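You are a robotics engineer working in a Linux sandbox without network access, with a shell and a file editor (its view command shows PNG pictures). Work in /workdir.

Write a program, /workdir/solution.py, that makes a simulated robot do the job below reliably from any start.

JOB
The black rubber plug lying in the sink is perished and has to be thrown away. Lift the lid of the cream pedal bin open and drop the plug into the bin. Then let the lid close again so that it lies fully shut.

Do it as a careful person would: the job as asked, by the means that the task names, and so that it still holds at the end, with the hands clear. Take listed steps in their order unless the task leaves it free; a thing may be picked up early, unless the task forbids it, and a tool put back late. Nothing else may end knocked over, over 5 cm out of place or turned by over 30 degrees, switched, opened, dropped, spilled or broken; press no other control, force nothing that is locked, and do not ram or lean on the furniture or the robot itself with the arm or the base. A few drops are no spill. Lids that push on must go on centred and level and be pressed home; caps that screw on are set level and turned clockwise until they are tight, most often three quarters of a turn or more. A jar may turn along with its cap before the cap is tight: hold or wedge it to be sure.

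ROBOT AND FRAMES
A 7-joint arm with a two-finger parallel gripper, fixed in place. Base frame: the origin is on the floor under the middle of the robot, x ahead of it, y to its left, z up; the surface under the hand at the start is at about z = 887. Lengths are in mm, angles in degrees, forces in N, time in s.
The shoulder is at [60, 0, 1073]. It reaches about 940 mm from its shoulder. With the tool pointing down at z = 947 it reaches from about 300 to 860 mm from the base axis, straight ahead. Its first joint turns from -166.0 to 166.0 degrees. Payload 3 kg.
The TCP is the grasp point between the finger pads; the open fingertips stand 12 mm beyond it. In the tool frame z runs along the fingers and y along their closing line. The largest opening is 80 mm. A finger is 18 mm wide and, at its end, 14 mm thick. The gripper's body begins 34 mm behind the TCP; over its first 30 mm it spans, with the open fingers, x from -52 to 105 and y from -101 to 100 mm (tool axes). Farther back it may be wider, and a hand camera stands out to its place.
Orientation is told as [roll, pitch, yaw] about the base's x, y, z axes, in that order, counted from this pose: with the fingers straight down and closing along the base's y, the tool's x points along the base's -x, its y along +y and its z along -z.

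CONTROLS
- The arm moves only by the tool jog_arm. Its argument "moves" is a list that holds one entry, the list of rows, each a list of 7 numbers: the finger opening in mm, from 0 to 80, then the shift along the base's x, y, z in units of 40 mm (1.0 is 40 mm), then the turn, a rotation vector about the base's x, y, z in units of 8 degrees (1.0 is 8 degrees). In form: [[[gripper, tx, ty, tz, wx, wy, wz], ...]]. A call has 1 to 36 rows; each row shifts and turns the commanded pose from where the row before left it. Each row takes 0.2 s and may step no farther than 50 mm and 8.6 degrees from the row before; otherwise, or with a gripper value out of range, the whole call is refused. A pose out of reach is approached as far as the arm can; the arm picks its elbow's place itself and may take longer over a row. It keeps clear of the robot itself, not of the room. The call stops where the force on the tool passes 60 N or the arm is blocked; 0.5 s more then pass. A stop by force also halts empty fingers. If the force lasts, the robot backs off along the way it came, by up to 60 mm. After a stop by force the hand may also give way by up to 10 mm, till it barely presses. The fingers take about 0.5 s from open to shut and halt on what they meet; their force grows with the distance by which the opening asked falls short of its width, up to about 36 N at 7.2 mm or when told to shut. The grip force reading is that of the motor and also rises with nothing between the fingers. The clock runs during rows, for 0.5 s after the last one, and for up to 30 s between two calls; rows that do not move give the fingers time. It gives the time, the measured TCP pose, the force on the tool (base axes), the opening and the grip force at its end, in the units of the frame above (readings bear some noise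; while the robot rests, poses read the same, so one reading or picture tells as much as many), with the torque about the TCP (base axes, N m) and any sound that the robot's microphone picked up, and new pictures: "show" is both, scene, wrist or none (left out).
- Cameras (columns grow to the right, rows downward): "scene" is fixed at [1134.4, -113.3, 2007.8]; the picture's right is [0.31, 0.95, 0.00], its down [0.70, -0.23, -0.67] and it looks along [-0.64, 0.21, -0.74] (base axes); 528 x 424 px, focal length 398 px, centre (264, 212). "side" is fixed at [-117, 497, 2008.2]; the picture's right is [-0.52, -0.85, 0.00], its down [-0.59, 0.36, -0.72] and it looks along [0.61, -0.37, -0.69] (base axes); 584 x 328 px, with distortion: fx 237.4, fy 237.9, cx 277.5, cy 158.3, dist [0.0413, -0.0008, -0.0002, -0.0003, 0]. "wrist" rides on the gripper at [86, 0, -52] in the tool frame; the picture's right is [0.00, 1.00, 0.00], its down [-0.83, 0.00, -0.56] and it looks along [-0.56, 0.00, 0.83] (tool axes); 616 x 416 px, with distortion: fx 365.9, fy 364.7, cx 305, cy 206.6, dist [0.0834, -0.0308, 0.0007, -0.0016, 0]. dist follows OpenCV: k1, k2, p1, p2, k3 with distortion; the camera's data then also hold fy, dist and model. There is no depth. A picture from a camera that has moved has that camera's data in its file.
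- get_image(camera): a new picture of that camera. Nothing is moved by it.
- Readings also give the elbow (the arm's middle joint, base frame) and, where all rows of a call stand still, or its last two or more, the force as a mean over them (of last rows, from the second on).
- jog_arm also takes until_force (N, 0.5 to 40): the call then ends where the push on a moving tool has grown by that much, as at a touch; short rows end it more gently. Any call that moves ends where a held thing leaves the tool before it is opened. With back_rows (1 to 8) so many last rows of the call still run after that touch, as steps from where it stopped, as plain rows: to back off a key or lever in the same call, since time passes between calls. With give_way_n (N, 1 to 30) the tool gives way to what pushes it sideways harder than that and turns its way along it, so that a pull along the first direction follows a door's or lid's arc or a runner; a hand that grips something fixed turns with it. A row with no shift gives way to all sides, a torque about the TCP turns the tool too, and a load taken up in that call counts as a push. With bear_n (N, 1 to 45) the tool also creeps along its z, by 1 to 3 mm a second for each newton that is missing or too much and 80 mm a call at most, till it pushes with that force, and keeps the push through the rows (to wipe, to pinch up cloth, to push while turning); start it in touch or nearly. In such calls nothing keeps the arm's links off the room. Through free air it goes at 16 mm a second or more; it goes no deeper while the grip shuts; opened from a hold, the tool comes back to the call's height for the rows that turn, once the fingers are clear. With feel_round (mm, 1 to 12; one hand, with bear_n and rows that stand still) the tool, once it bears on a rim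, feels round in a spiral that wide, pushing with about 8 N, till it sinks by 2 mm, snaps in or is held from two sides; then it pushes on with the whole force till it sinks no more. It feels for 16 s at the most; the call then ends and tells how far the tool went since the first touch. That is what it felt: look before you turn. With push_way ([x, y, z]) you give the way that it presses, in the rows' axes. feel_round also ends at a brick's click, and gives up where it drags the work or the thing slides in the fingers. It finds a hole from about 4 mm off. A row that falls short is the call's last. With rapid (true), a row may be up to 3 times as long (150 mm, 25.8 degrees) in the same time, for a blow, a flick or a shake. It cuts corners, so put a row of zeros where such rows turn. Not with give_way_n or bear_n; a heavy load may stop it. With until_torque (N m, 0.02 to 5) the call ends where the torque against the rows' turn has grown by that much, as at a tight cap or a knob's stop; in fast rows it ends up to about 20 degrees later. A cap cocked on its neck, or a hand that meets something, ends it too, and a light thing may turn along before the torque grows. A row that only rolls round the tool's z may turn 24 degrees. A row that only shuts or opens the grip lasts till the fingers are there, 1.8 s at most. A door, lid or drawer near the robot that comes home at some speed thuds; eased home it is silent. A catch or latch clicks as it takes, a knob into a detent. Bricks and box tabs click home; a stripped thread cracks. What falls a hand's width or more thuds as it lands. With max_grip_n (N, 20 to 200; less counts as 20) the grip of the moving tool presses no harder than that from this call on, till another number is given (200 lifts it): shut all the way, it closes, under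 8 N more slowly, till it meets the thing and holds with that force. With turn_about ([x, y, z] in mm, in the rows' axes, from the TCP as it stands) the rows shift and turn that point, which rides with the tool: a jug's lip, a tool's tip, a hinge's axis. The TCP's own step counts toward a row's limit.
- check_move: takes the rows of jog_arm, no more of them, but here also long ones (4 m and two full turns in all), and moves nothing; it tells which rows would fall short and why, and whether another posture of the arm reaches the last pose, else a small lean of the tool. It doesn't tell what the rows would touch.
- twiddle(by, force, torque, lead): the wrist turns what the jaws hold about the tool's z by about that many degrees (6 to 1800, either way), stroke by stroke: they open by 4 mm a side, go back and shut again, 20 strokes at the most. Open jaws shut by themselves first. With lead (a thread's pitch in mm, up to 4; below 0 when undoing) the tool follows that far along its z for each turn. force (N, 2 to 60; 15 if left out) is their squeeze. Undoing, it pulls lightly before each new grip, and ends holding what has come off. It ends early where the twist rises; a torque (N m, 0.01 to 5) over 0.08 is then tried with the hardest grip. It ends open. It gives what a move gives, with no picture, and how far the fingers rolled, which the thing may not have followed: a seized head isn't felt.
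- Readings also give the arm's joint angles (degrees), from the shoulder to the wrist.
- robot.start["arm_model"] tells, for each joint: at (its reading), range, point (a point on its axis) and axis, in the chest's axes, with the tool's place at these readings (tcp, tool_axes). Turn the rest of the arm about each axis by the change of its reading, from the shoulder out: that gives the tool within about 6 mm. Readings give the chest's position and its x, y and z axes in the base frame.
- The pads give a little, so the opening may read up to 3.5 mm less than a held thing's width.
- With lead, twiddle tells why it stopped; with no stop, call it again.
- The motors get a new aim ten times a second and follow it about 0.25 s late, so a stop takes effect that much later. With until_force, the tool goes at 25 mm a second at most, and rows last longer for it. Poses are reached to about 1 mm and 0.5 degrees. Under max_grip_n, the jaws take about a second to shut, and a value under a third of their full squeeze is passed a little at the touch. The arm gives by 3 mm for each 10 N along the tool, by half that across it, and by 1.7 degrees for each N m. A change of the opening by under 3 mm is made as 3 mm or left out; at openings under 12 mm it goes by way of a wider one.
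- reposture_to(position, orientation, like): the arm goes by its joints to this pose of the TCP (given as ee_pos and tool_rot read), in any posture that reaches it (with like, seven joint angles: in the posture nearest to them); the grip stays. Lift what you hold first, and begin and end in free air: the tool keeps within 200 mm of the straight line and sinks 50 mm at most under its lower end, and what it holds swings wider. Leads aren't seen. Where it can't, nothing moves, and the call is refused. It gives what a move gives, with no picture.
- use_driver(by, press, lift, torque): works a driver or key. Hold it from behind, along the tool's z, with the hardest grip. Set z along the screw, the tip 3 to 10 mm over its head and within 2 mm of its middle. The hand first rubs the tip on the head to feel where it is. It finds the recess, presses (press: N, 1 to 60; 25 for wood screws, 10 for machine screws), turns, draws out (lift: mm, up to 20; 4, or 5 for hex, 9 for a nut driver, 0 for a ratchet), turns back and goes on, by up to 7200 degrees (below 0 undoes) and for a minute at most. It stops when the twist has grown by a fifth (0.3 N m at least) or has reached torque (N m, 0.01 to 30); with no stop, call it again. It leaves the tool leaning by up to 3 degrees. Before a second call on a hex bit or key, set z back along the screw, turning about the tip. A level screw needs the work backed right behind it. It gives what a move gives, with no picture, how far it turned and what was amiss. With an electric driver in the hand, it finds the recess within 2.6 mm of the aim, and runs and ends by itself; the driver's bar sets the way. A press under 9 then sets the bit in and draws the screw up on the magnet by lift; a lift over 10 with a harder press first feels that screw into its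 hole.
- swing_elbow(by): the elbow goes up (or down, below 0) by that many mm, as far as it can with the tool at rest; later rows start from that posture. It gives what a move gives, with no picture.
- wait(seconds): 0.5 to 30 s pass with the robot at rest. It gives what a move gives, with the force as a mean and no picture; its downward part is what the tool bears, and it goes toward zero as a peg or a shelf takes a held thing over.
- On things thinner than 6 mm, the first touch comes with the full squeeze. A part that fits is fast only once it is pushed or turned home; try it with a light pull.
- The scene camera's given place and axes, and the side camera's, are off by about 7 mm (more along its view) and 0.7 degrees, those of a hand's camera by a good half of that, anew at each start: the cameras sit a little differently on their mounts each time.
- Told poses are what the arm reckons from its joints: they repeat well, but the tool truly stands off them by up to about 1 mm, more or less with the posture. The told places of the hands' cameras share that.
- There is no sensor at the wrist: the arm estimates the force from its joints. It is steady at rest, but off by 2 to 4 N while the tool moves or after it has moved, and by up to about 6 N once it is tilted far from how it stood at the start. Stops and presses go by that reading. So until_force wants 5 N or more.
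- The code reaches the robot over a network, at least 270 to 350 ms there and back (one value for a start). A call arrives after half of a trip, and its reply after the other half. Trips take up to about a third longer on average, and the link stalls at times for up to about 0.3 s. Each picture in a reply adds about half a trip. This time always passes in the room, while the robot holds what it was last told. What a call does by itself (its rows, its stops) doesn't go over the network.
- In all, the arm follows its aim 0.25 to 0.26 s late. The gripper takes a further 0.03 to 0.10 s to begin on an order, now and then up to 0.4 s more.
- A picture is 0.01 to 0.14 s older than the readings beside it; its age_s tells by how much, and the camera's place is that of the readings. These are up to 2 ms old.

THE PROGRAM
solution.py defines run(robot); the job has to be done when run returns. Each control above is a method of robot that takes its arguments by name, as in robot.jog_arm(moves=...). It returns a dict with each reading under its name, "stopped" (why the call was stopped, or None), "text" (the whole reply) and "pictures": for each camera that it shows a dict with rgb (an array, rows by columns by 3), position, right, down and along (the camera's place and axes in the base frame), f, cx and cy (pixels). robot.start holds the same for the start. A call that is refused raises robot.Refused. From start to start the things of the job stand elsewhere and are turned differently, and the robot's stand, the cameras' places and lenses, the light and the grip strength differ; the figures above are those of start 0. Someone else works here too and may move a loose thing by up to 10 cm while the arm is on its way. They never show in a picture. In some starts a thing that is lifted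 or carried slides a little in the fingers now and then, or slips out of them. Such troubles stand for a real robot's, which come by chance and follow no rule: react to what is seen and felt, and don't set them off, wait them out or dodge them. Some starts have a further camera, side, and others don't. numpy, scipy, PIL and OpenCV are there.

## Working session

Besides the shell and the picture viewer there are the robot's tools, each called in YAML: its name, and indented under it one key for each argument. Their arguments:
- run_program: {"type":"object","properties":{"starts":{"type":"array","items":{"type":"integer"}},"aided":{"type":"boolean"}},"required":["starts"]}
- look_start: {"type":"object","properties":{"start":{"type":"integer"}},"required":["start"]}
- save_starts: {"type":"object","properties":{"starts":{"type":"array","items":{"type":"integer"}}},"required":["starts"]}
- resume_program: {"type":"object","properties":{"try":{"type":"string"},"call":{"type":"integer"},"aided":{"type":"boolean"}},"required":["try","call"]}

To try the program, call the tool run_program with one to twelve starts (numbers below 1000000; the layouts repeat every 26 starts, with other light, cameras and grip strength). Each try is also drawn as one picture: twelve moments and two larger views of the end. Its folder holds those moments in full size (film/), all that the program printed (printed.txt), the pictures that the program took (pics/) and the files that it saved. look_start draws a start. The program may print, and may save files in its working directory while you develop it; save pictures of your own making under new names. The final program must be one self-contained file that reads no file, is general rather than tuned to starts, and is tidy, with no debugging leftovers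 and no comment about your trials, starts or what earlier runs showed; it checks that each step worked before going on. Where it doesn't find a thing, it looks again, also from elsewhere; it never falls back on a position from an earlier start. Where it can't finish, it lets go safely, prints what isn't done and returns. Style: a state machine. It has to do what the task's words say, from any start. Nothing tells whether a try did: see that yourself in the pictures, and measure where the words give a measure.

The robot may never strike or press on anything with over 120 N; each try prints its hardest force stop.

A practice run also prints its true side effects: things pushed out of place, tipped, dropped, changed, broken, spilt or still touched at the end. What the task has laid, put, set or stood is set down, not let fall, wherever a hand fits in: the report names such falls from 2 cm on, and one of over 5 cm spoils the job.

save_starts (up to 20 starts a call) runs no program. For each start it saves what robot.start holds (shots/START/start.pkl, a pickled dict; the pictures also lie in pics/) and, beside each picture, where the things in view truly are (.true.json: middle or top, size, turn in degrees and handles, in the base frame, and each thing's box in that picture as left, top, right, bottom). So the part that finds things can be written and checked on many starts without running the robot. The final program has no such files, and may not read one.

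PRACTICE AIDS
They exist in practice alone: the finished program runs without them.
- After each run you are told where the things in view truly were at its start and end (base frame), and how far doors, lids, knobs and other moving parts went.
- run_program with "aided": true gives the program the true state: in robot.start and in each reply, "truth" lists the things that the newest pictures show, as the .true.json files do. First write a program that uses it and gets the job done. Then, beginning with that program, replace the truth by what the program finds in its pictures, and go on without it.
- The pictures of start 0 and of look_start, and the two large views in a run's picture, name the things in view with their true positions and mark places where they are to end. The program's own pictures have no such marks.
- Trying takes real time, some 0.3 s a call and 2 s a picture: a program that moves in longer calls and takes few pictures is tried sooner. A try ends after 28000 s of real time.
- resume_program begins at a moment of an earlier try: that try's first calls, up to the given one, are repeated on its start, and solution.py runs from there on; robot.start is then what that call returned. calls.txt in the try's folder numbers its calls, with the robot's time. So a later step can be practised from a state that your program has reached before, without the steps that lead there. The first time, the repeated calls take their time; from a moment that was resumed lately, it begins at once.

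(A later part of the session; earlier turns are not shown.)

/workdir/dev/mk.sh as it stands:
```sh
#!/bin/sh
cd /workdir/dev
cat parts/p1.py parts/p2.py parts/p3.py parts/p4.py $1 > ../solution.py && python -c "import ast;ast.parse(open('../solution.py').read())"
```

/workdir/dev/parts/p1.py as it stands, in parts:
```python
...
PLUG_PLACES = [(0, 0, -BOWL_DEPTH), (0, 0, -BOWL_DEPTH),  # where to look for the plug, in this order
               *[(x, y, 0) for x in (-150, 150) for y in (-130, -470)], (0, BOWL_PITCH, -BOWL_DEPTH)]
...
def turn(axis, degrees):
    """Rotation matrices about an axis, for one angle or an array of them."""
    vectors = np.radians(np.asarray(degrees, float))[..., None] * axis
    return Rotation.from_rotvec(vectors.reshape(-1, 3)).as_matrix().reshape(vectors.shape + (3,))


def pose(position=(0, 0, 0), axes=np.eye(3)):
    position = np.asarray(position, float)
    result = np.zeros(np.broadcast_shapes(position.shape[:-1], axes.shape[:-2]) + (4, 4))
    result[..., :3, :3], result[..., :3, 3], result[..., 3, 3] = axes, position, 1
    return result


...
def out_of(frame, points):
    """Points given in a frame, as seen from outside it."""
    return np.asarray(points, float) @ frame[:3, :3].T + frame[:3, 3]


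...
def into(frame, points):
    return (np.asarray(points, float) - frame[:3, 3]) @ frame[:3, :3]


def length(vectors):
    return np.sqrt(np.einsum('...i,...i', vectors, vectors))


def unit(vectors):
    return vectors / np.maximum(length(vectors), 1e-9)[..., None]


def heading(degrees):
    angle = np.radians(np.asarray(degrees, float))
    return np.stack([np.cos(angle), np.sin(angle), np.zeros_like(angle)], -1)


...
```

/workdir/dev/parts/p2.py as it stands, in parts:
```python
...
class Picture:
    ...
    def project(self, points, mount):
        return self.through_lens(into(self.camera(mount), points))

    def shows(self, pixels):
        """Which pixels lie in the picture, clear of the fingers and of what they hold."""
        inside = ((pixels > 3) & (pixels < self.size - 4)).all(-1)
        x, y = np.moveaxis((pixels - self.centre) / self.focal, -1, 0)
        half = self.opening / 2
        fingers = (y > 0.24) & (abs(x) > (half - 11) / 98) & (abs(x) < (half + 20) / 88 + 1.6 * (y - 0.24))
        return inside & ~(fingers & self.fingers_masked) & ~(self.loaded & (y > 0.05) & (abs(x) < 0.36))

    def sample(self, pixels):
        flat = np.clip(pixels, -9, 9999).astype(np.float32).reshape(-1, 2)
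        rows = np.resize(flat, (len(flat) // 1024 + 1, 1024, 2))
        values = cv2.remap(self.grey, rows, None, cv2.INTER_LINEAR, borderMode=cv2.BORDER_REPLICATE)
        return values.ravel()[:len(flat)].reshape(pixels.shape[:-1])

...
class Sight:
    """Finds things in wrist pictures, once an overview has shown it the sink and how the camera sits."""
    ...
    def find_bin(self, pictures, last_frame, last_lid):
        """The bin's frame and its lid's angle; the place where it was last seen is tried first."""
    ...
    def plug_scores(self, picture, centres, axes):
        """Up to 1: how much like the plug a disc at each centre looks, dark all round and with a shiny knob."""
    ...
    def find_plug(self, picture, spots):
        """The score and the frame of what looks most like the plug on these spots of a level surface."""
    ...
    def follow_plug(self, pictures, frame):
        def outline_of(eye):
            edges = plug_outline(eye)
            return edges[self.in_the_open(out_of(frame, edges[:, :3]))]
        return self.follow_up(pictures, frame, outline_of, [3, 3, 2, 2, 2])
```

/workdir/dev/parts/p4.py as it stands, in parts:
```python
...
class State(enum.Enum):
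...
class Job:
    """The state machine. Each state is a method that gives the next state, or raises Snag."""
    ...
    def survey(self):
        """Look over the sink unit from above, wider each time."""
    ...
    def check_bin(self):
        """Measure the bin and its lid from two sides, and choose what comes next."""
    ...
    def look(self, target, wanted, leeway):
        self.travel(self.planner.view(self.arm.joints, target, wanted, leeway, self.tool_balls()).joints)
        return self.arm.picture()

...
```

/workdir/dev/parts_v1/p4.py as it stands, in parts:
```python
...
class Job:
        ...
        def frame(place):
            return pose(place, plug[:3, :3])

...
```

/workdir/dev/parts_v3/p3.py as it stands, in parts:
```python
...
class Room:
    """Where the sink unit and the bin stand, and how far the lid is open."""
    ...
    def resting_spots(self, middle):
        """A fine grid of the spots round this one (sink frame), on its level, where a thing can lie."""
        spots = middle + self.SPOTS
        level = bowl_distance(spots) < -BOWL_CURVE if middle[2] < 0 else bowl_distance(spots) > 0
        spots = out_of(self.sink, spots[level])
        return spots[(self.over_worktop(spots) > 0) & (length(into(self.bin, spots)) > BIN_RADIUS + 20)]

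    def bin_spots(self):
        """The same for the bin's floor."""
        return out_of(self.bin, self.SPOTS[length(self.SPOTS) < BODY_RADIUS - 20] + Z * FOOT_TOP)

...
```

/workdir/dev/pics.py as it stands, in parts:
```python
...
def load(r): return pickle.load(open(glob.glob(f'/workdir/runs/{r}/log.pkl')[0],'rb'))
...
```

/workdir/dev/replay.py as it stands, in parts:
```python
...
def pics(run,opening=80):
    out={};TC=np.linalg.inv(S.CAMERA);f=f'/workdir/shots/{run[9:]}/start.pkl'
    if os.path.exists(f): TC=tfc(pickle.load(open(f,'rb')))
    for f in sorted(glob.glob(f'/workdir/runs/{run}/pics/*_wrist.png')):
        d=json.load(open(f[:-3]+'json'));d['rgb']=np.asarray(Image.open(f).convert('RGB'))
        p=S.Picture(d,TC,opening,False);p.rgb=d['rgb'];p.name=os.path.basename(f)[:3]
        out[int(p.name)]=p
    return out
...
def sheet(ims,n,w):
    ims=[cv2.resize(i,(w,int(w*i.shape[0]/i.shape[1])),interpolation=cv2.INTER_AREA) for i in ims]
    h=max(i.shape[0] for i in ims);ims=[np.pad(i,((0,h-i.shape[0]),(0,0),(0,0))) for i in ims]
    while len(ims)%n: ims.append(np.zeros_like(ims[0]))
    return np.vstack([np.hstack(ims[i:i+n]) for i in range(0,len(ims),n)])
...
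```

```bash
cd /workdir/dev && cat > t.py <<'E'
from bin_eval import *
r='026_start203304'
P=list(pics(r).values())[1:];s=S.Sight(P[:5]);fr,lid=s.find_bin(P[:5],None,0);room=S.Room(s.sink,fr,85)
ims=[]
for p in P[10:-6]:
    p.opening=46;sc,f=s.find_plug(p,room.resting_spots(np.array(S.PLUG_PLACES[0],float)))
    print(f"{p.name}: {sc:.2f} at {f[:2,3]} sink {S.into(s.sink,f[:3,3])} tcp-plug {p.tool[:3,3]-f[:3,3]}")
    im=p.rgb[:,:,::-1].copy();cv2.putText(im,p.name,(5,35),0,1.3,(0,255,255),3);ims.append(im)
cv2.imwrite('a.jpg',sheet(ims,5,250))
E
OMP_NUM_THREADS=1 python t.py; sed -n '36,96p' ../runs/026_start203304/calls.txt | awk '{printf "%s%s ",$2,substr($4,1,1)}'
```

```text
046: 1.00 at [101.1 632.9] sink [ -66.4   68.3 -238.2] tcp-plug [ 16.5  33.  385.5]
054: 1.00 at [102.1 633.2] sink [ -65.5   67.8 -237.8] tcp-plug [  0.2   8.9 174.7]
057: 0.25 at [ 35.9 583.3] sink [-147.6   79.4 -236.2] tcp-plug [72.  52.1 62.9]
061: 0.53 at [ 35.4 583.4] sink [-147.9   79.8 -237.5] tcp-plug [193.   15.7 391.9]
064: 0.59 at [ 35.4 582.9] sink [-148.2   79.5 -237.4] tcp-plug [179.4  46.5 389.5]
067: 1.00 at [ 35.7 583.6] sink [-147.5   79.7 -237.2] tcp-plug [ 162.9 -150.7  633.6]
072: 0.17 at [245.4 459.9] sink [ -87.  -156.  -223.6] tcp-plug [ 251.3 -227.8  613.6]
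079: 0.43 at [ 35.2 583.3] sink [-148.1   79.9 -237.3] tcp-plug [348.4  69.  623. ]
083: 0.13 at [195.3 589.7] sink [ -30.5  -29.  -236.7] tcp-plug [ 376.4 -200.6  625.5]
088: 0.04 at [-37.  618.7] sink [-174.  156. -237.] tcp-plug [-92.4 240.6 392.5]
093: 1.00 at [ 34.9 582.6] sink [-148.8   79.7 -237.7] tcp-plug [153.5 -27.6 377. ]
105: 1.00 at [ 36.3 583.2] sink [-147.4   79.  -236.6] tcp-plug [ 12.8   8.1 171.1]
107: 0.53 at [ 36.2 583.5] sink [-147.2   79.3 -235.9] tcp-plug [20.   1.9 58.9]
110: 0.19 at [-18.  579.5] sink [-188.4  114.9 -235.7] tcp-plug [54.2  3.7 19.8]
116: 0.00 at [160.6 400.4] sink [-189. -138. -237.] tcp-plug [ 307.7 -184.9  728.1]
83.8j 86.3r 88.1r 89.9r 92.4j 92.7g 95.0j 95.3g 99.2j 100.9r 101.3g 106.6r 106.9g 112.8r 113.2g 117.3r 118.9r 120.5r 120.8g 125.8r 127.3r 128.9r 130.6r 132.2r 132.6g 137.4r 139.0r 139.3g 146.0r 148.4r 150.1r 150.4g 158.6r 160.5r 162.5r 162.8g 165.9j 167.7r 169.5r 171.3r 173.1r 174.8r 176.6r 178.4r 180.8j 181.2g 183.4j 183.8g 186.9j 187.2g 189.1j 193.4j 195.7r 197.2r 197.6g 200.2j 202.2j 204.7j 206.5r 208.2r 209.9r 
```

View /workdir/dev/a.jpg

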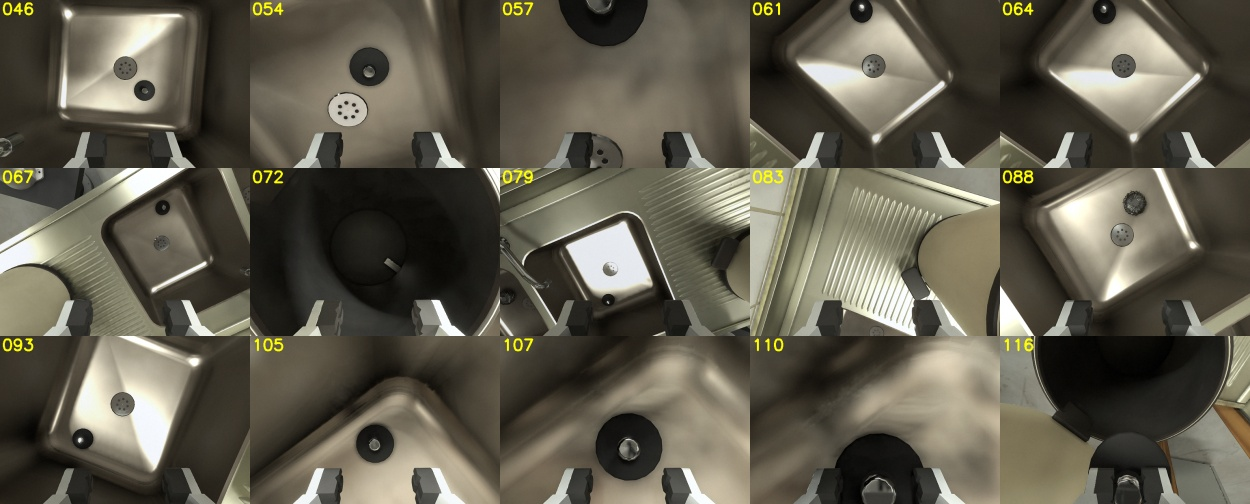

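```bash
cd /workdir/dev && cat > t.py <<'E'
from bin_eval import *
r='026_start203304'
D=pics(r);P=list(D.values())[1:];s=S.Sight(P[:5]);fr,lid=s.find_bin(P[:5],None,0);room=S.Room(s.sink,fr,85)
ims=[]
for n,pl in zip((61,64,67,72,79,83,88,93),[*S.PLUG_PLACES,S.PLUG_PLACES[0]]):
    p=D[n];p.opening=46;sc,f=s.find_plug(p,room.resting_spots(np.array(pl,float)))
    print(n,'%.2f'%sc,S.into(s.sink,f[:3,3]),'up %.2f share %.2f'%(f[2,2],s.follow_plug([p],f)[1]))
    if n in(64,79,88,93): ims.append(cv2.resize(cv2.getRectSubPix(p.rgb[:,:,::-1].copy(),(90,90),tuple(p.project(f[:3,3],s.mount))),(240,240),interpolation=cv2.INTER_CUBIC))
cv2.imwrite('a.jpg',np.hstack(ims))
E
OMP_NUM_THREADS=1 python t.py
```

```text
61 0.53 [-147.9   79.8 -237.5] up 1.00 share 0.89
64 0.59 [-148.2   79.5 -237.4] up 1.00 share 0.97
67 0.20 [-306.  -179.4   27.3] up -0.67 share 0.43
72 0.22 [  59.6 -463.    16.2] up 0.91 share 0.12
79 0.27 [  -2.5 -335.9   14.6] up 0.91 share 0.40
83 0.42 [  -3.2 -390.1   16.1] up 0.91 share 0.30
88 0.92 [  81.1  494.9 -223.1] up 0.91 share 0.65
93 1.00 [-148.8   79.7 -237.7] up 1.00 share 0.91
```

View /workdir/dev/a.jpg

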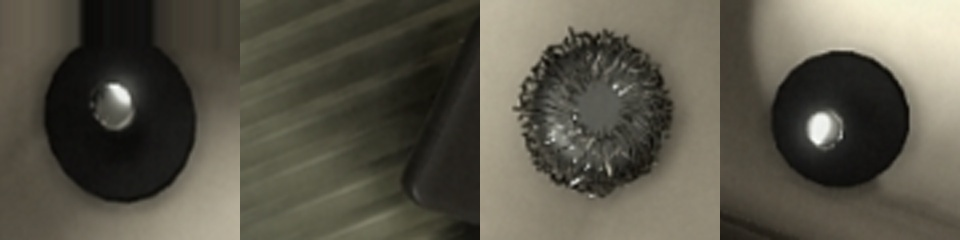

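```bash
cd /workdir/dev && cat > rough.py <<'E'
from bin_eval import *
def rough(s,p,f):
    o=S.heading(np.arange(0,360,15));R=[]
    for rad in (30,24,18):
        v=np.log(p.sample(p.project(S.out_of(f,o*rad+S.Z*2),s.mount)));R.append(np.median(abs(v-np.roll(v,1))))
    return R
def best(s,p,spots,tilts):
    b=(-9,)
    for t in tilts:
        c=spots+S.Z*(3+33*np.sin(np.radians(t)))
        for a in S.turn(S.Z,np.arange(0,360,40) if t else [0])@S.turn(S.Y,t):
            sc=s.plug_scores(p,c,a)
            if sc.max()>b[0]: b=(sc.max(),S.pose(c[sc.argmax()],a))
    return b
out=[]
for r in [r for r in sorted(os.listdir('/workdir/runs')) if r>='019' and r not in('021_start92583','025_start985971') and os.path.exists(f'/workdir/runs/{r}/pics')][int(sys.argv[1])::2]:
    P=list(pics(r).values())[1:];s=S.Sight(P[:5]);fr,lid=s.find_bin(P[:5],None,0);room=S.Room(s.sink,fr,85);s.landmarks=None
    def add(k,p,spots,tilts):
        sc,f=best(s,p,spots,tilts);q=S.copy.copy(p);q.rgb=None
        out.append(dict(kind=k,run=r,name=p.name,score=sc,rough=rough(s,p,f),dist=S.length(f[:3,3]-p.frame[:3,3]),p=q,s=s,spots=spots))
    P[10].opening=46
    add('bowl',P[10],room.resting_spots(np.array([0,0,-240.])),[0])
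    p=min([p for p in P[10:] if p.frame[2,2]<-.95],key=lambda p:S.length(S.into(fr,p.frame[:3,3])[:2]));add('bin',p,room.bin_spots(),[0])
    sp=room.resting_spots(np.array([0,430,-240.]));c=S.out_of(s.sink,[0,430,-240])
    for p in P:
        if p.shows(p.project(sp[::50],s.mount)).mean()>.8 and S.unit(p.frame[:3,3]-c)[2]>.85: add('scourer',p,sp,[0,24,134])
pickle.dump(out,open(f'ro{sys.argv[1]}.pkl','wb'))
E
export OMP_NUM_THREADS=1; (python rough.py 0 & python rough.py 1; wait); cat > t.py <<'E'
from bin_eval import *
np.set_printoptions(precision=3)
R=pickle.load(open('ro0.pkl','rb'))+pickle.load(open('ro1.pkl','rb'))
for k in ('bowl','bin','scourer'):
    Q=[r for r in R if r['kind']==k and r['score']>.45];print(k,len(Q),'score',np.percentile([r['score'] for r in Q],[0,50,100]),'dist',np.percentile([r['dist'] for r in Q],[0,50,100]))
    print(np.percentile([r['rough'] for r in Q],[0,10,50,90,100],axis=0).T)
print([(r['dist'].round(),np.array(r['rough'])) for r in R if r['kind']=='scourer' and r['dist']<700])
E
python t.py
```

```text
bowl 72 score [0.906 0.999 1.   ] dist [473.28  487.395 523.099]
[[0.017 0.025 0.041 0.064 0.11 ]
 [0.013 0.019 0.032 0.05  0.065]
 [0.019 0.029 0.036 0.055 0.078]]
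bin 67 score [0.699 0.977 0.995] dist [463.936 475.867 486.139]
[[0.026 0.039 0.054 0.074 0.096]
 [0.016 0.026 0.045 0.074 0.087]
 [0.019 0.025 0.041 0.064 0.101]]
scourer 3 score [0.486 0.516 0.835] dist [ 489.437 1051.009 1082.296]
[[0.071 0.082 0.122 0.148 0.154]
 [0.107 0.109 0.115 0.123 0.125]
 [0.074 0.079 0.1   0.11  0.112]]
[(np.float64(489.0), array([0.122, 0.125, 0.1  ], dtype=float32))]
```

```bash
cd /workdir/dev && cp -r parts parts_v4 && cat > tail_scour.py <<'E'


def run(robot):
    import pickle
    job = Job(robot); job.visits[State.SURVEY] = 1
    job.survey(); job.check_bin(); n = 0
    for k in range(4):
        with contextlib.suppress(Snag):
            job.look(out_of(job.room.sink, [0, 430, -240]), [90 * k, 84 - 3 * k, 480], [90, 8, 60]); n += 1
    print(n)
E
./mk.sh tail_scour.py
```

```text
(no output)
```

run_program:
  starts: [7,35,37,12,49,36]
  aided: true

```text
start 7: the program ran to its end; ended at 54 s after 30 calls; force stops 0; side effects: none; picture: runs/027_start7/film.png
truly, at the start (base frame, mm): pedal bin lid middle [436.0, -429.0, 1253.0], turned to -0.0 degrees (shut 0.0, open 94.0); sink plug middle [690.0, -13.0, 665.0], turned -4.0 degrees; pedal bin middle [436.0, -430.0, 1063.0], turned -162.0 degrees
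truly, at the end (base frame, mm): pedal bin lid middle [436.0, -429.0, 1253.0], turned to -0.0 degrees (shut 0.0, open 94.0); sink plug middle [690.0, -13.0, 665.0], turned -4.0 degrees; pedal bin middle [436.0, -430.0, 1063.0], turned -162.0 degrees; mixer spout middle [965.0, -156.0, 958.0], turned to 19.0 degrees (shut -45.0, open 45.0); mixer lever middle [1069.0, -181.0, 1086.0], turned to -0.0 degrees (shut 0.0, open 28.0); mixer head middle [1066.0, -195.0, 1061.0], turned to -60.0 degrees (shut -60.0, open 60.0); steel scourer middle [1088.0, 98.0, 668.0], turned -130.0 degrees
truly, parts that move: pedal bin lid turns from 0 (shut) to 94 (open) degrees: -0 at the start, -0 to -0 on the way, -0 at the end; pedal turns from 0 (shut) to 6 (open) degrees: -0 at the start, -0 to -0 on the way, -0 at the end; mixer lever turns from 0 (shut) to 28 (open) degrees: -0 at the start, -0 to -0 on the way, -0 at the end; mixer head turns from -60 (shut) to 60 (open) degrees: -60 at the start, -60 to -60 on the way, -60 at the end; water heat dial turns from 0 (shut) to 210 (open) degrees: 70 at the start, 70 to 70 on the way, 70 at the end; mixer spout turns from -45 (shut) to 45 (open) degrees: 19 at the start, 19 to 19 on the way, 19 at the end
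4

start 35: the program ran to its end; ended at 45 s after 25 calls; force stops 0; side effects: none; picture: runs/027_start35/film.png
truly, at the start (base frame, mm): pedal bin lid middle [609.0, -368.0, 1245.0], turned to -0.0 degrees (shut 0.0, open 94.0); sink plug middle [725.0, -37.0, 657.0], turned -13.0 degrees; pedal bin middle [608.0, -368.0, 1055.0], turned 106.0 degrees
truly, at the end (base frame, mm): pedal bin lid middle [609.0, -368.0, 1245.0], turned to -0.0 degrees (shut 0.0, open 94.0); sink plug middle [725.0, -37.0, 657.0], turned -13.0 degrees; pedal bin middle [608.0, -368.0, 1055.0], turned 106.0 degrees; mixer spout middle [1003.0, 13.0, 950.0], turned to 19.0 degrees (shut -45.0, open 45.0); mixer lever middle [1108.0, -9.0, 1078.0], turned to -0.0 degrees (shut 0.0, open 28.0); mixer head middle [1105.0, -24.0, 1053.0], turned to -60.0 degrees (shut -60.0, open 60.0); steel scourer middle [1015.0, 234.0, 660.0], turned -129.0 degrees
truly, parts that move: pedal bin lid turns from 0 (shut) to 94 (open) degrees: -0 at the start, -0 to -0 on the way, -0 at the end; mixer spout turns from -45 (shut) to 45 (open) degrees: 19 at the start, 19 to 19 on the way, 19 at the end; mixer lever turns from 0 (shut) to 28 (open) degrees: -0 at the start, -0 to -0 on the way, -0 at the end; mixer head turns from -60 (shut) to 60 (open) degrees: -60 at the start, -60 to -60 on the way, -60 at the end
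3

start 37: the program ran to its end; ended at 49 s after 27 calls; force stops 0; side effects: none; picture: runs/027_start37/film.png
truly, at the start (base frame, mm): pedal bin lid middle [432.0, -368.0, 1241.0], turned to -0.0 degrees (shut 0.0, open 94.0); sink plug middle [743.0, -196.0, 652.0], turned -160.0 degrees; pedal bin middle [433.0, -367.0, 1050.0], turned -14.0 degrees
truly, at the end (base frame, mm): pedal bin lid middle [432.0, -368.0, 1241.0], turned to -0.0 degrees (shut 0.0, open 94.0); sink plug middle [743.0, -196.0, 652.0], turned -160.0 degrees; pedal bin middle [433.0, -367.0, 1050.0], turned -14.0 degrees; mixer spout middle [965.0, -172.0, 945.0], turned to 19.0 degrees (shut -45.0, open 45.0); mixer lever middle [1066.0, -208.0, 1074.0], turned to -0.0 degrees (shut 0.0, open 28.0); mixer head middle [1062.0, -223.0, 1049.0], turned to -60.0 degrees (shut -60.0, open 60.0); steel scourer middle [1019.0, 56.0, 655.0], turned -137.0 degrees
truly, parts that move: pedal bin lid turns from 0 (shut) to 94 (open) degrees: -0 at the start, -0 to -0 on the way, -0 at the end; extractor switch turns from -10 (shut) to 10 (open) degrees: -10 at the start, -10 to -10 on the way, -10 at the end; mixer lever turns from 0 (shut) to 28 (open) degrees: -0 at the start, -0 to -0 on the way, -0 at the end; mixer head turns from -60 (shut) to 60 (open) degrees: -60 at the start, -60 to -60 on the way, -60 at the end; mixer spout turns from -45 (shut) to 45 (open) degrees: 19 at the start, 19 to 19 on the way, 19 at the end
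4

start 12: the program ran to its end; ended at 51 s after 27 calls; force stops 0; side effects: none; picture: runs/027_start12/film.png
truly, at the start (base frame, mm): pedal bin lid middle [191.0, -621.0, 1240.0], turned to -0.0 degrees (shut 0.0, open 94.0); sink plug middle [435.0, -284.0, 652.0], turned -172.0 degrees; pedal bin middle [192.0, -621.0, 1050.0], turned -132.0 degrees; water heater switch middle [802.0, -216.0, 1652.0], turned to 10.0 degrees (shut -10.0, open 10.0)
truly, at the end (base frame, mm): pedal bin lid middle [191.0, -621.0, 1240.0], turned to -0.0 degrees (shut 0.0, open 94.0); sink plug middle [435.0, -284.0, 652.0], turned -172.0 degrees; pedal bin middle [192.0, -621.0, 1050.0], turned -132.0 degrees; mixer spout middle [794.0, -326.0, 945.0], turned to 19.0 degrees (shut -45.0, open 45.0); mixer lever middle [898.0, -348.0, 1073.0], turned to -0.0 degrees (shut 0.0, open 28.0); mixer head middle [896.0, -363.0, 1048.0], turned to -60.0 degrees (shut -60.0, open 60.0); steel scourer middle [813.0, -95.0, 655.0], turned -129.0 degrees
truly, parts that move: pedal bin lid turns from 0 (shut) to 94 (open) degrees: -0 at the start, -0 to -0 on the way, -0 at the end; water heater switch turns from -10 (shut) to 10 (open) degrees: 10 at the start, 10 to 10 on the way, 10 at the end; extractor switch turns from -10 (shut) to 10 (open) degrees: -10 at the start, -10 to -10 on the way, -10 at the end; mixer lever turns from 0 (shut) to 28 (open) degrees: -0 at the start, -0 to -0 on the way, -0 at the end; mixer spout turns from -45 (shut) to 45 (open) degrees: 19 at the start, 19 to 19 on the way, 19 at the end; mixer head turns from -60 (shut) to 60 (open) degrees: -60 at the start, -60 to -60 on the way, -60 at the end
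4

start 49: the program ran to its end; ended at 52 s after 28 calls; force stops 0; side effects: none; picture: runs/027_start49/film.png
truly, at the start (base frame, mm): pedal bin lid middle [398.0, -315.0, 1253.0], turned to -0.0 degrees (shut 0.0, open 94.0); sink plug middle [429.0, 141.0, 664.0], turned 146.0 degrees; pedal bin middle [399.0, -316.0, 1062.0], turned -104.0 degrees; mixer lever middle [783.0, 275.0, 1086.0], turned to -0.0 degrees (shut 0.0, open 28.0); mixer head middle [792.0, 262.0, 1060.0], turned to -60.0 degrees (shut -60.0, open 60.0); mixer spout middle [693.0, 217.0, 957.0], turned to 19.0 degrees (shut -45.0, open 45.0); water heat dial middle [627.0, 212.0, 1685.0], turned to 70.0 degrees (shut 0.0, open 210.0)
truly, at the end (base frame, mm): pedal bin lid middle [398.0, -315.0, 1253.0], turned to -0.0 degrees (shut 0.0, open 94.0); sink plug middle [429.0, 141.0, 664.0], turned 146.0 degrees; pedal bin middle [399.0, -316.0, 1062.0], turned -104.0 degrees; mixer spout middle [693.0, 217.0, 957.0], turned to 19.0 degrees (shut -45.0, open 45.0); mixer lever middle [783.0, 275.0, 1086.0], turned to -0.0 degrees (shut 0.0, open 28.0); mixer head middle [792.0, 262.0, 1060.0], turned to -60.0 degrees (shut -60.0, open 60.0); steel scourer middle [398.0, 462.0, 667.0], turned -84.0 degrees
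truly, parts that move: pedal bin lid turns from 0 (shut) to 94 (open) degrees: -0 at the start, -0 to -0 on the way, -0 at the end; mixer lever turns from 0 (shut) to 28 (open) degrees: -0 at the start, -0 to -0 on the way, -0 at the end; mixer head turns from -60 (shut) to 60 (open) degrees: -60 at the start, -60 to -60 on the way, -60 at the end; mixer spout turns from -45 (shut) to 45 (open) degrees: 19 at the start, 19 to 19 on the way, 19 at the end; water heat dial turns from 0 (shut) to 210 (open) degrees: 70 at the start, 70 to 70 on the way, 70 at the end
4

start 36: the program ran to its end; ended at 49 s after 26 calls; force stops 0; side effects: none; picture: runs/027_start36/film.png
truly, at the start (base frame, mm): pedal bin lid middle [465.0, 206.0, 1258.0], turned to -0.0 degrees (shut 0.0, open 94.0); sink plug middle [101.0, 633.0, 670.0], turned -141.0 degrees; pedal bin middle [465.0, 205.0, 1068.0], turned -176.0 degrees
truly, at the end (base frame, mm): pedal bin lid middle [465.0, 206.0, 1258.0], turned to -0.0 degrees (shut 0.0, open 94.0); sink plug middle [101.0, 633.0, 670.0], turned -141.0 degrees; pedal bin middle [465.0, 205.0, 1068.0], turned -176.0 degrees; mixer spout middle [232.0, 888.0, 962.0], turned to 19.0 degrees (shut -45.0, open 45.0); steel scourer middle [-101.0, 1041.0, 673.0], turned -45.0 degrees; mixer lever middle [266.0, 990.0, 1091.0], turned to -0.0 degrees (shut 0.0, open 28.0); mixer head middle [280.0, 986.0, 1066.0], turned to -60.0 degrees (shut -60.0, open 60.0)
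truly, parts that move: pedal bin lid turns from 0 (shut) to 94 (open) degrees: -0 at the start, -0 to -0 on the way, -0 at the end; mixer spout turns from -45 (shut) to 45 (open) degrees: 19 at the start, 19 to 19 on the way, 19 at the end; mixer lever turns from 0 (shut) to 28 (open) degrees: -0 at the start, -0 to -0 on the way, -0 at the end; mixer head turns from -60 (shut) to 60 (open) degrees: -60 at the start, -60 to -60 on the way, -60 at the end
4
```

```bash
cd /workdir/dev && ./mk.sh && ls ../runs | tail -6
```

```text
027_start12
027_start35
027_start36
027_start37
027_start49
027_start7
```

```bash
cd /workdir/dev && ls && wc -l parts/*.py && cat parts/p1.py
```

```text
a.jpg
ba.py
base.py
be0.pkl
be1.pkl
be_sum.py
bin_eval.py
bin_eval2.py
c19.pkl
carry.py
census.py
crop.py
diag.py
dims.py
ed.py
eval.py
final_check.jpg
fit8.pkl
hook_drop.py
hook_push.py
inbin.py
inbin_1046.png
kin0.py
lay.pkl
lay.py
lens.py
m_scene0.jpg
m_scene1.jpg
m_scene2.jpg
m_wrist0.jpg
m_wrist1.jpg
m_wrist2.jpg
mk.sh
mkh.sh
mounts.pkl
moved.py
nn.sh
o0.txt
o1.txt
over.py
parts
parts_v1
parts_v2
parts_v3
parts_v4
picks.py
pics.py
plan_test.py
plug_eval.py
plug_test.py
post.py
rand_test.py
replay.py
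ro0.pkl
ro1.pkl
rough.py
shape.py
slide.py
summ.py
t.py
table.py
tail.py
tail_h.py
tail_scour.py
util.py
vis_test.py
  206 parts/p1.py
  428 parts/p2.py
  333 parts/p3.py
  330 parts/p4.py
 1297 total
"""Throw the rubber plug from the sink into the pedal bin.

The wrist camera finds the sink, the bin and the plug by their outlines. The lid is led open
and shut with its tab held loosely between the fingers; near upright it stands by itself,
while the plug is fetched by its knob. Moves are first tried on a model of the arm and the
furniture, and each step is checked by looking. Job, at the end of the file, is the state machine.

Lengths are in mm and angles in degrees; poses are 4 x 4 matrices in the base frame.
"""
import collections
import contextlib
import copy
import enum
import functools

import cv2
import numpy as np
from scipy.optimize import least_squares
from scipy.sparse.csgraph import dijkstra
from scipy.spatial import ConvexHull
from scipy.spatial.transform import Rotation

# Sink frame: origin in the middle of the bowl next to the draining board, at worktop height,
# x toward the wall, y toward the second bowl.
WORKTOP_Z = 887.0  # nominal height, where the search begins
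BOWL_HALF = np.array([223.5, 199.0])
BOWL_CORNER = 64.0
BOWL_FILLET = 40.0
BOWL_CURVE = 34.0  # the floor is level up to this far from the rim
BOWL_DEPTH = 240.0
BOWL_PITCH = 430.0
WORKTOP_LOW = np.array([-307.0, -672.0])
WORKTOP_HIGH = np.array([318.0, 720.0])
FIXED_BOXES = np.array([
    [[368, -2000, -1000], [900, 2000, 2000]],  # wall
    [[345, -2000, -1000], [900, -700, 2000]],  # door frame
    [[318, -672, -1000], [400, 720, 70]],  # upstand
    [[300, 95, 80], [400, 295, 720]],  # pipes and mixer body
    [[130, 40, 695], [400, 360, 1500]],  # water heater
    [[318, -610, 515], [400, -515, 630]],  # extractor switch
    [[60, 480, 630], [400, 2000, 1200]],  # shelves
    [[-280, 720, -1000], [400, 2000, 480]],  # cabinet
], float)
TAP_RODS = [((311, 194, 60), (311, 194, 190), 35), ((311, 194, 65), (120, 125, 62), 28),
            ((311, 194, 190), (265, 270, 220), 18)]
PLUG_PLACES = [(0, 0, -BOWL_DEPTH), (0, 0, -BOWL_DEPTH),  # where to look for the plug, in this order
               *[(x, y, 0) for x in (-150, 150) for y in (-130, -470)], (0, BOWL_PITCH, -BOWL_DEPTH)]

# Bin frame: origin in the middle of its foot, x toward the tab. Boxes are (low, high) corners;
# profiles are (radius, height) pairs.
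BIN_RADIUS = 124.5
BODY_RADIUS = 122.2
BIN_HEIGHT = 346.0
FOOT_TOP = 25.8  # the floor inside is at this height too
COLLAR_RADIUS = 123.6
COLLAR_FOOT = 337.9
LID_FOOT = 349.0
LID_PROFILE = np.array([(1, 391), (58, 386), (106, 373.5), (BIN_RADIUS, 358), (BIN_RADIUS + 0.2, LID_FOOT)])
HINGE = np.array([-125.0, 0.0, 349.0])
TAB = np.array([[116.0, -35.5, 351.7], [144.4, 35.5, 356.3]])
HINGE_BLOCK = np.array([[-125.0, -35.0, 313.0], [-117.5, 35.0, 359.0]])
PEDAL = np.array([[123.5, -47.5, 36.0], [175.0, 47.5, 41.5]])
LID_OPEN = 85.0  # the lid is left standing at this angle
LID_SHUT = 0.8  # it counts as shut below this one

# Plug frame: origin in the middle of its disc's edge, z toward the knob.
PLUG_RADIUS = 33.0
DISC_PROFILE = [(PLUG_RADIUS + 0.3, -2), (PLUG_RADIUS - 0.3, 2), (12, 6)]
KNOB_PROFILE = [(9.5, 18), (9.5, 24), (7, 26)]
KNOB_GRIP = 20.0
PLUG_HEIGHT = 3.0  # of the origin, when the knob is up
PLUG_TILTS = (24, 134)  # up the bowl's curve, or overturned on its knob and its edge
PLUG_DIM = 0.45  # scores of a sighting: enough inside the dark bin,
PLUG_LIKELY = 0.55  # enough to go for it,
PLUG_SURE = 0.75  # and enough to look no further

X, Y, Z = np.eye(3)
DOWN = np.diag([-1.0, 1.0, -1.0])  # the tool's axes at zero roll, pitch and yaw


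class Snag(Exception):
    """A step didn't work out."""


# ---------------------------------------------------------------------------- geometry

def turn(axis, degrees):
    """Rotation matrices about an axis, for one angle or an array of them."""
    vectors = np.radians(np.asarray(degrees, float))[..., None] * axis
    return Rotation.from_rotvec(vectors.reshape(-1, 3)).as_matrix().reshape(vectors.shape + (3,))


def pose(position=(0, 0, 0), axes=np.eye(3)):
    position = np.asarray(position, float)
    result = np.zeros(np.broadcast_shapes(position.shape[:-1], axes.shape[:-2]) + (4, 4))
    result[..., :3, :3], result[..., :3, 3], result[..., 3, 3] = axes, position, 1
    return result


def upright(x, y, z, yaw):
    return pose([x, y, z], turn(Z, yaw))


def out_of(frame, points):
    """Points given in a frame, as seen from outside it."""
    return np.asarray(points, float) @ frame[:3, :3].T + frame[:3, 3]


def carried(frames, points):
    """The same n points out of each of many frames: shape (..., n, 3)."""
    return points @ np.swapaxes(frames[..., :3, :3], -1, -2) + frames[..., None, :3, 3]


def into(frame, points):
    return (np.asarray(points, float) - frame[:3, 3]) @ frame[:3, :3]


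def length(vectors):
    return np.sqrt(np.einsum('...i,...i', vectors, vectors))


def unit(vectors):
    return vectors / np.maximum(length(vectors), 1e-9)[..., None]


def heading(degrees):
    angle = np.radians(np.asarray(degrees, float))
    return np.stack([np.cos(angle), np.sin(angle), np.zeros_like(angle)], -1)


def bearing(vector):
    return np.degrees(np.arctan2(vector[..., 1], vector[..., 0]))


def grid(*ranges):
    return np.stack(np.meshgrid(*ranges, indexing='ij'), -1).astype(float)


def lid_swing(angle):
    """What opening the lid by this angle does to a point of it, in the bin frame."""
    return pose(HINGE, turn(Y, -np.asarray(angle, float))) @ pose(-HINGE)


def beyond(excess):
    """Signed distance from a shape, from how far a point lies past it along each axis."""
    return length(np.maximum(excess, 0)) + np.minimum(excess.max(-1), 0)


def box_distance(points, low, high):
    return beyond(np.maximum(low - points, points - high))


def drum_distance(points, radius, foot, top):
    height = points[..., 2]
    return beyond(np.stack([length(points[..., :2]) - radius,
                            np.maximum(foot - height, height - top)], -1))


def rod_distance(points, start, end, radius):
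    offset, along = points - start, np.subtract(end, start)
    share = np.clip(offset @ along / (along @ along), 0, 1)
    return length(offset - share[..., None] * along) - radius


def bowl_distance(points):
    """Level distance from the nearer bowl's rim (sink frame), below zero inside it."""
    across = np.minimum(abs(points[..., 1]), abs(points[..., 1] - BOWL_PITCH))
    return beyond(np.stack([abs(points[..., 0]), across], -1) - BOWL_HALF + BOWL_CORNER) - BOWL_CORNER


# ---------------------------------------------------------------------------- the robot's build

SHOULDER = np.array([60.0, 0.0, 1073.0])
JOINT_SIGN = np.array([1, 1, 1, -1, 1, -1, 1])
JOINT_ZERO = np.array([0, 0, 0, 0, 0, 180, 45])
JOINT_RANGE = np.array([[-164, -99, -164, 27, -164, -33, -209], [164, 99, 164, 174, 164, 179, 119]])
LINKS = [pose(X * offset, turn(X, twist)) @ pose(Z * rise) for offset, twist, rise in
         [(0, 0, 0), (0, -90, 0), (0, 90, 316), (82.5, 90, 0), (-82.5, -90, 384), (0, 90, 0), (88, 90, 0)]]
LINKS.append(pose(Z * 207, turn(Z, 135)))
CAMERA = pose([86, 0, -51.3], turn(Y, -34.3) @ turn(Z, 90))  # in the tool frame
PAD_THICK = 9.5
PAD_TIP = 9.0
FULL_OPENING = 80.0
COLUMN = ((60, 0, 0), (60, 0, 1073), 125)
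MAST = [((-157, 175, 700), (-150, 175, 1550), 30), ((-126, 130, 1550), (-126, 226, 1550), 85)]

# Balls (x, y, z, radius) that wrap the links, by link; the last set wraps the hand and camera.
BALLS = {
    1: np.array([(0, -120, 0, 60), (0, -170, 0, 60)]),
    2: np.array([(0, 0, -100, 60), (20, 20, -55, 58), (80, 60, 0, 58), (80, 20, 0, 58)]),
    3: np.array([(0, 0, 20, 58), (0, 0, 60, 58), (-60, 50, 20, 60), (-82, 95, 0, 60)]),
    4: np.array([(0, 0, -230, 60), (0, 45, -180, 52), (0, 80, -130, 36), (0, 90, -75, 36),
                 (0, 78, 0, 56), (0, 40, 0, 56)]),
    5: np.array([(0, 0, 5, 54), (88, 38, 0, 52), (88, -12, 0, 52)]),
    6: np.array([(0, 0, 75, 50), (45, 45, 82, 34)]),
    7: np.array([(0, y, z, radius) for y in (-78, -40, 0, 40, 78) for z, radius in ((-54, 27), (-82, 31))]
                + [(88, 0, -62, 27), (55, 0, -82, 24), (-37, 0, -62, 28)]),
}
BALL_RADII = np.concatenate([balls[:, 3] for balls in BALLS.values()])
BALL_LINKS = np.concatenate([np.full(len(balls), link) for link, balls in BALLS.items()])
SELF_PAIRS = np.nonzero((BALL_LINKS[:, None] >= 5) & (BALL_LINKS <= 2)
                        | (BALL_LINKS[:, None] == 7) & (BALL_LINKS == 4))
LOAD_BALLS = np.array([(0, 0, 18, 42), (0, 22, -12, 30), (0, -22, -12, 30)], float)  # fingers with the plug
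SEED_RANGE = np.array([[-60, -50, -70, 50, -110, 0, -180], [60, 60, 70, 140, 110, 140, 90]])
```

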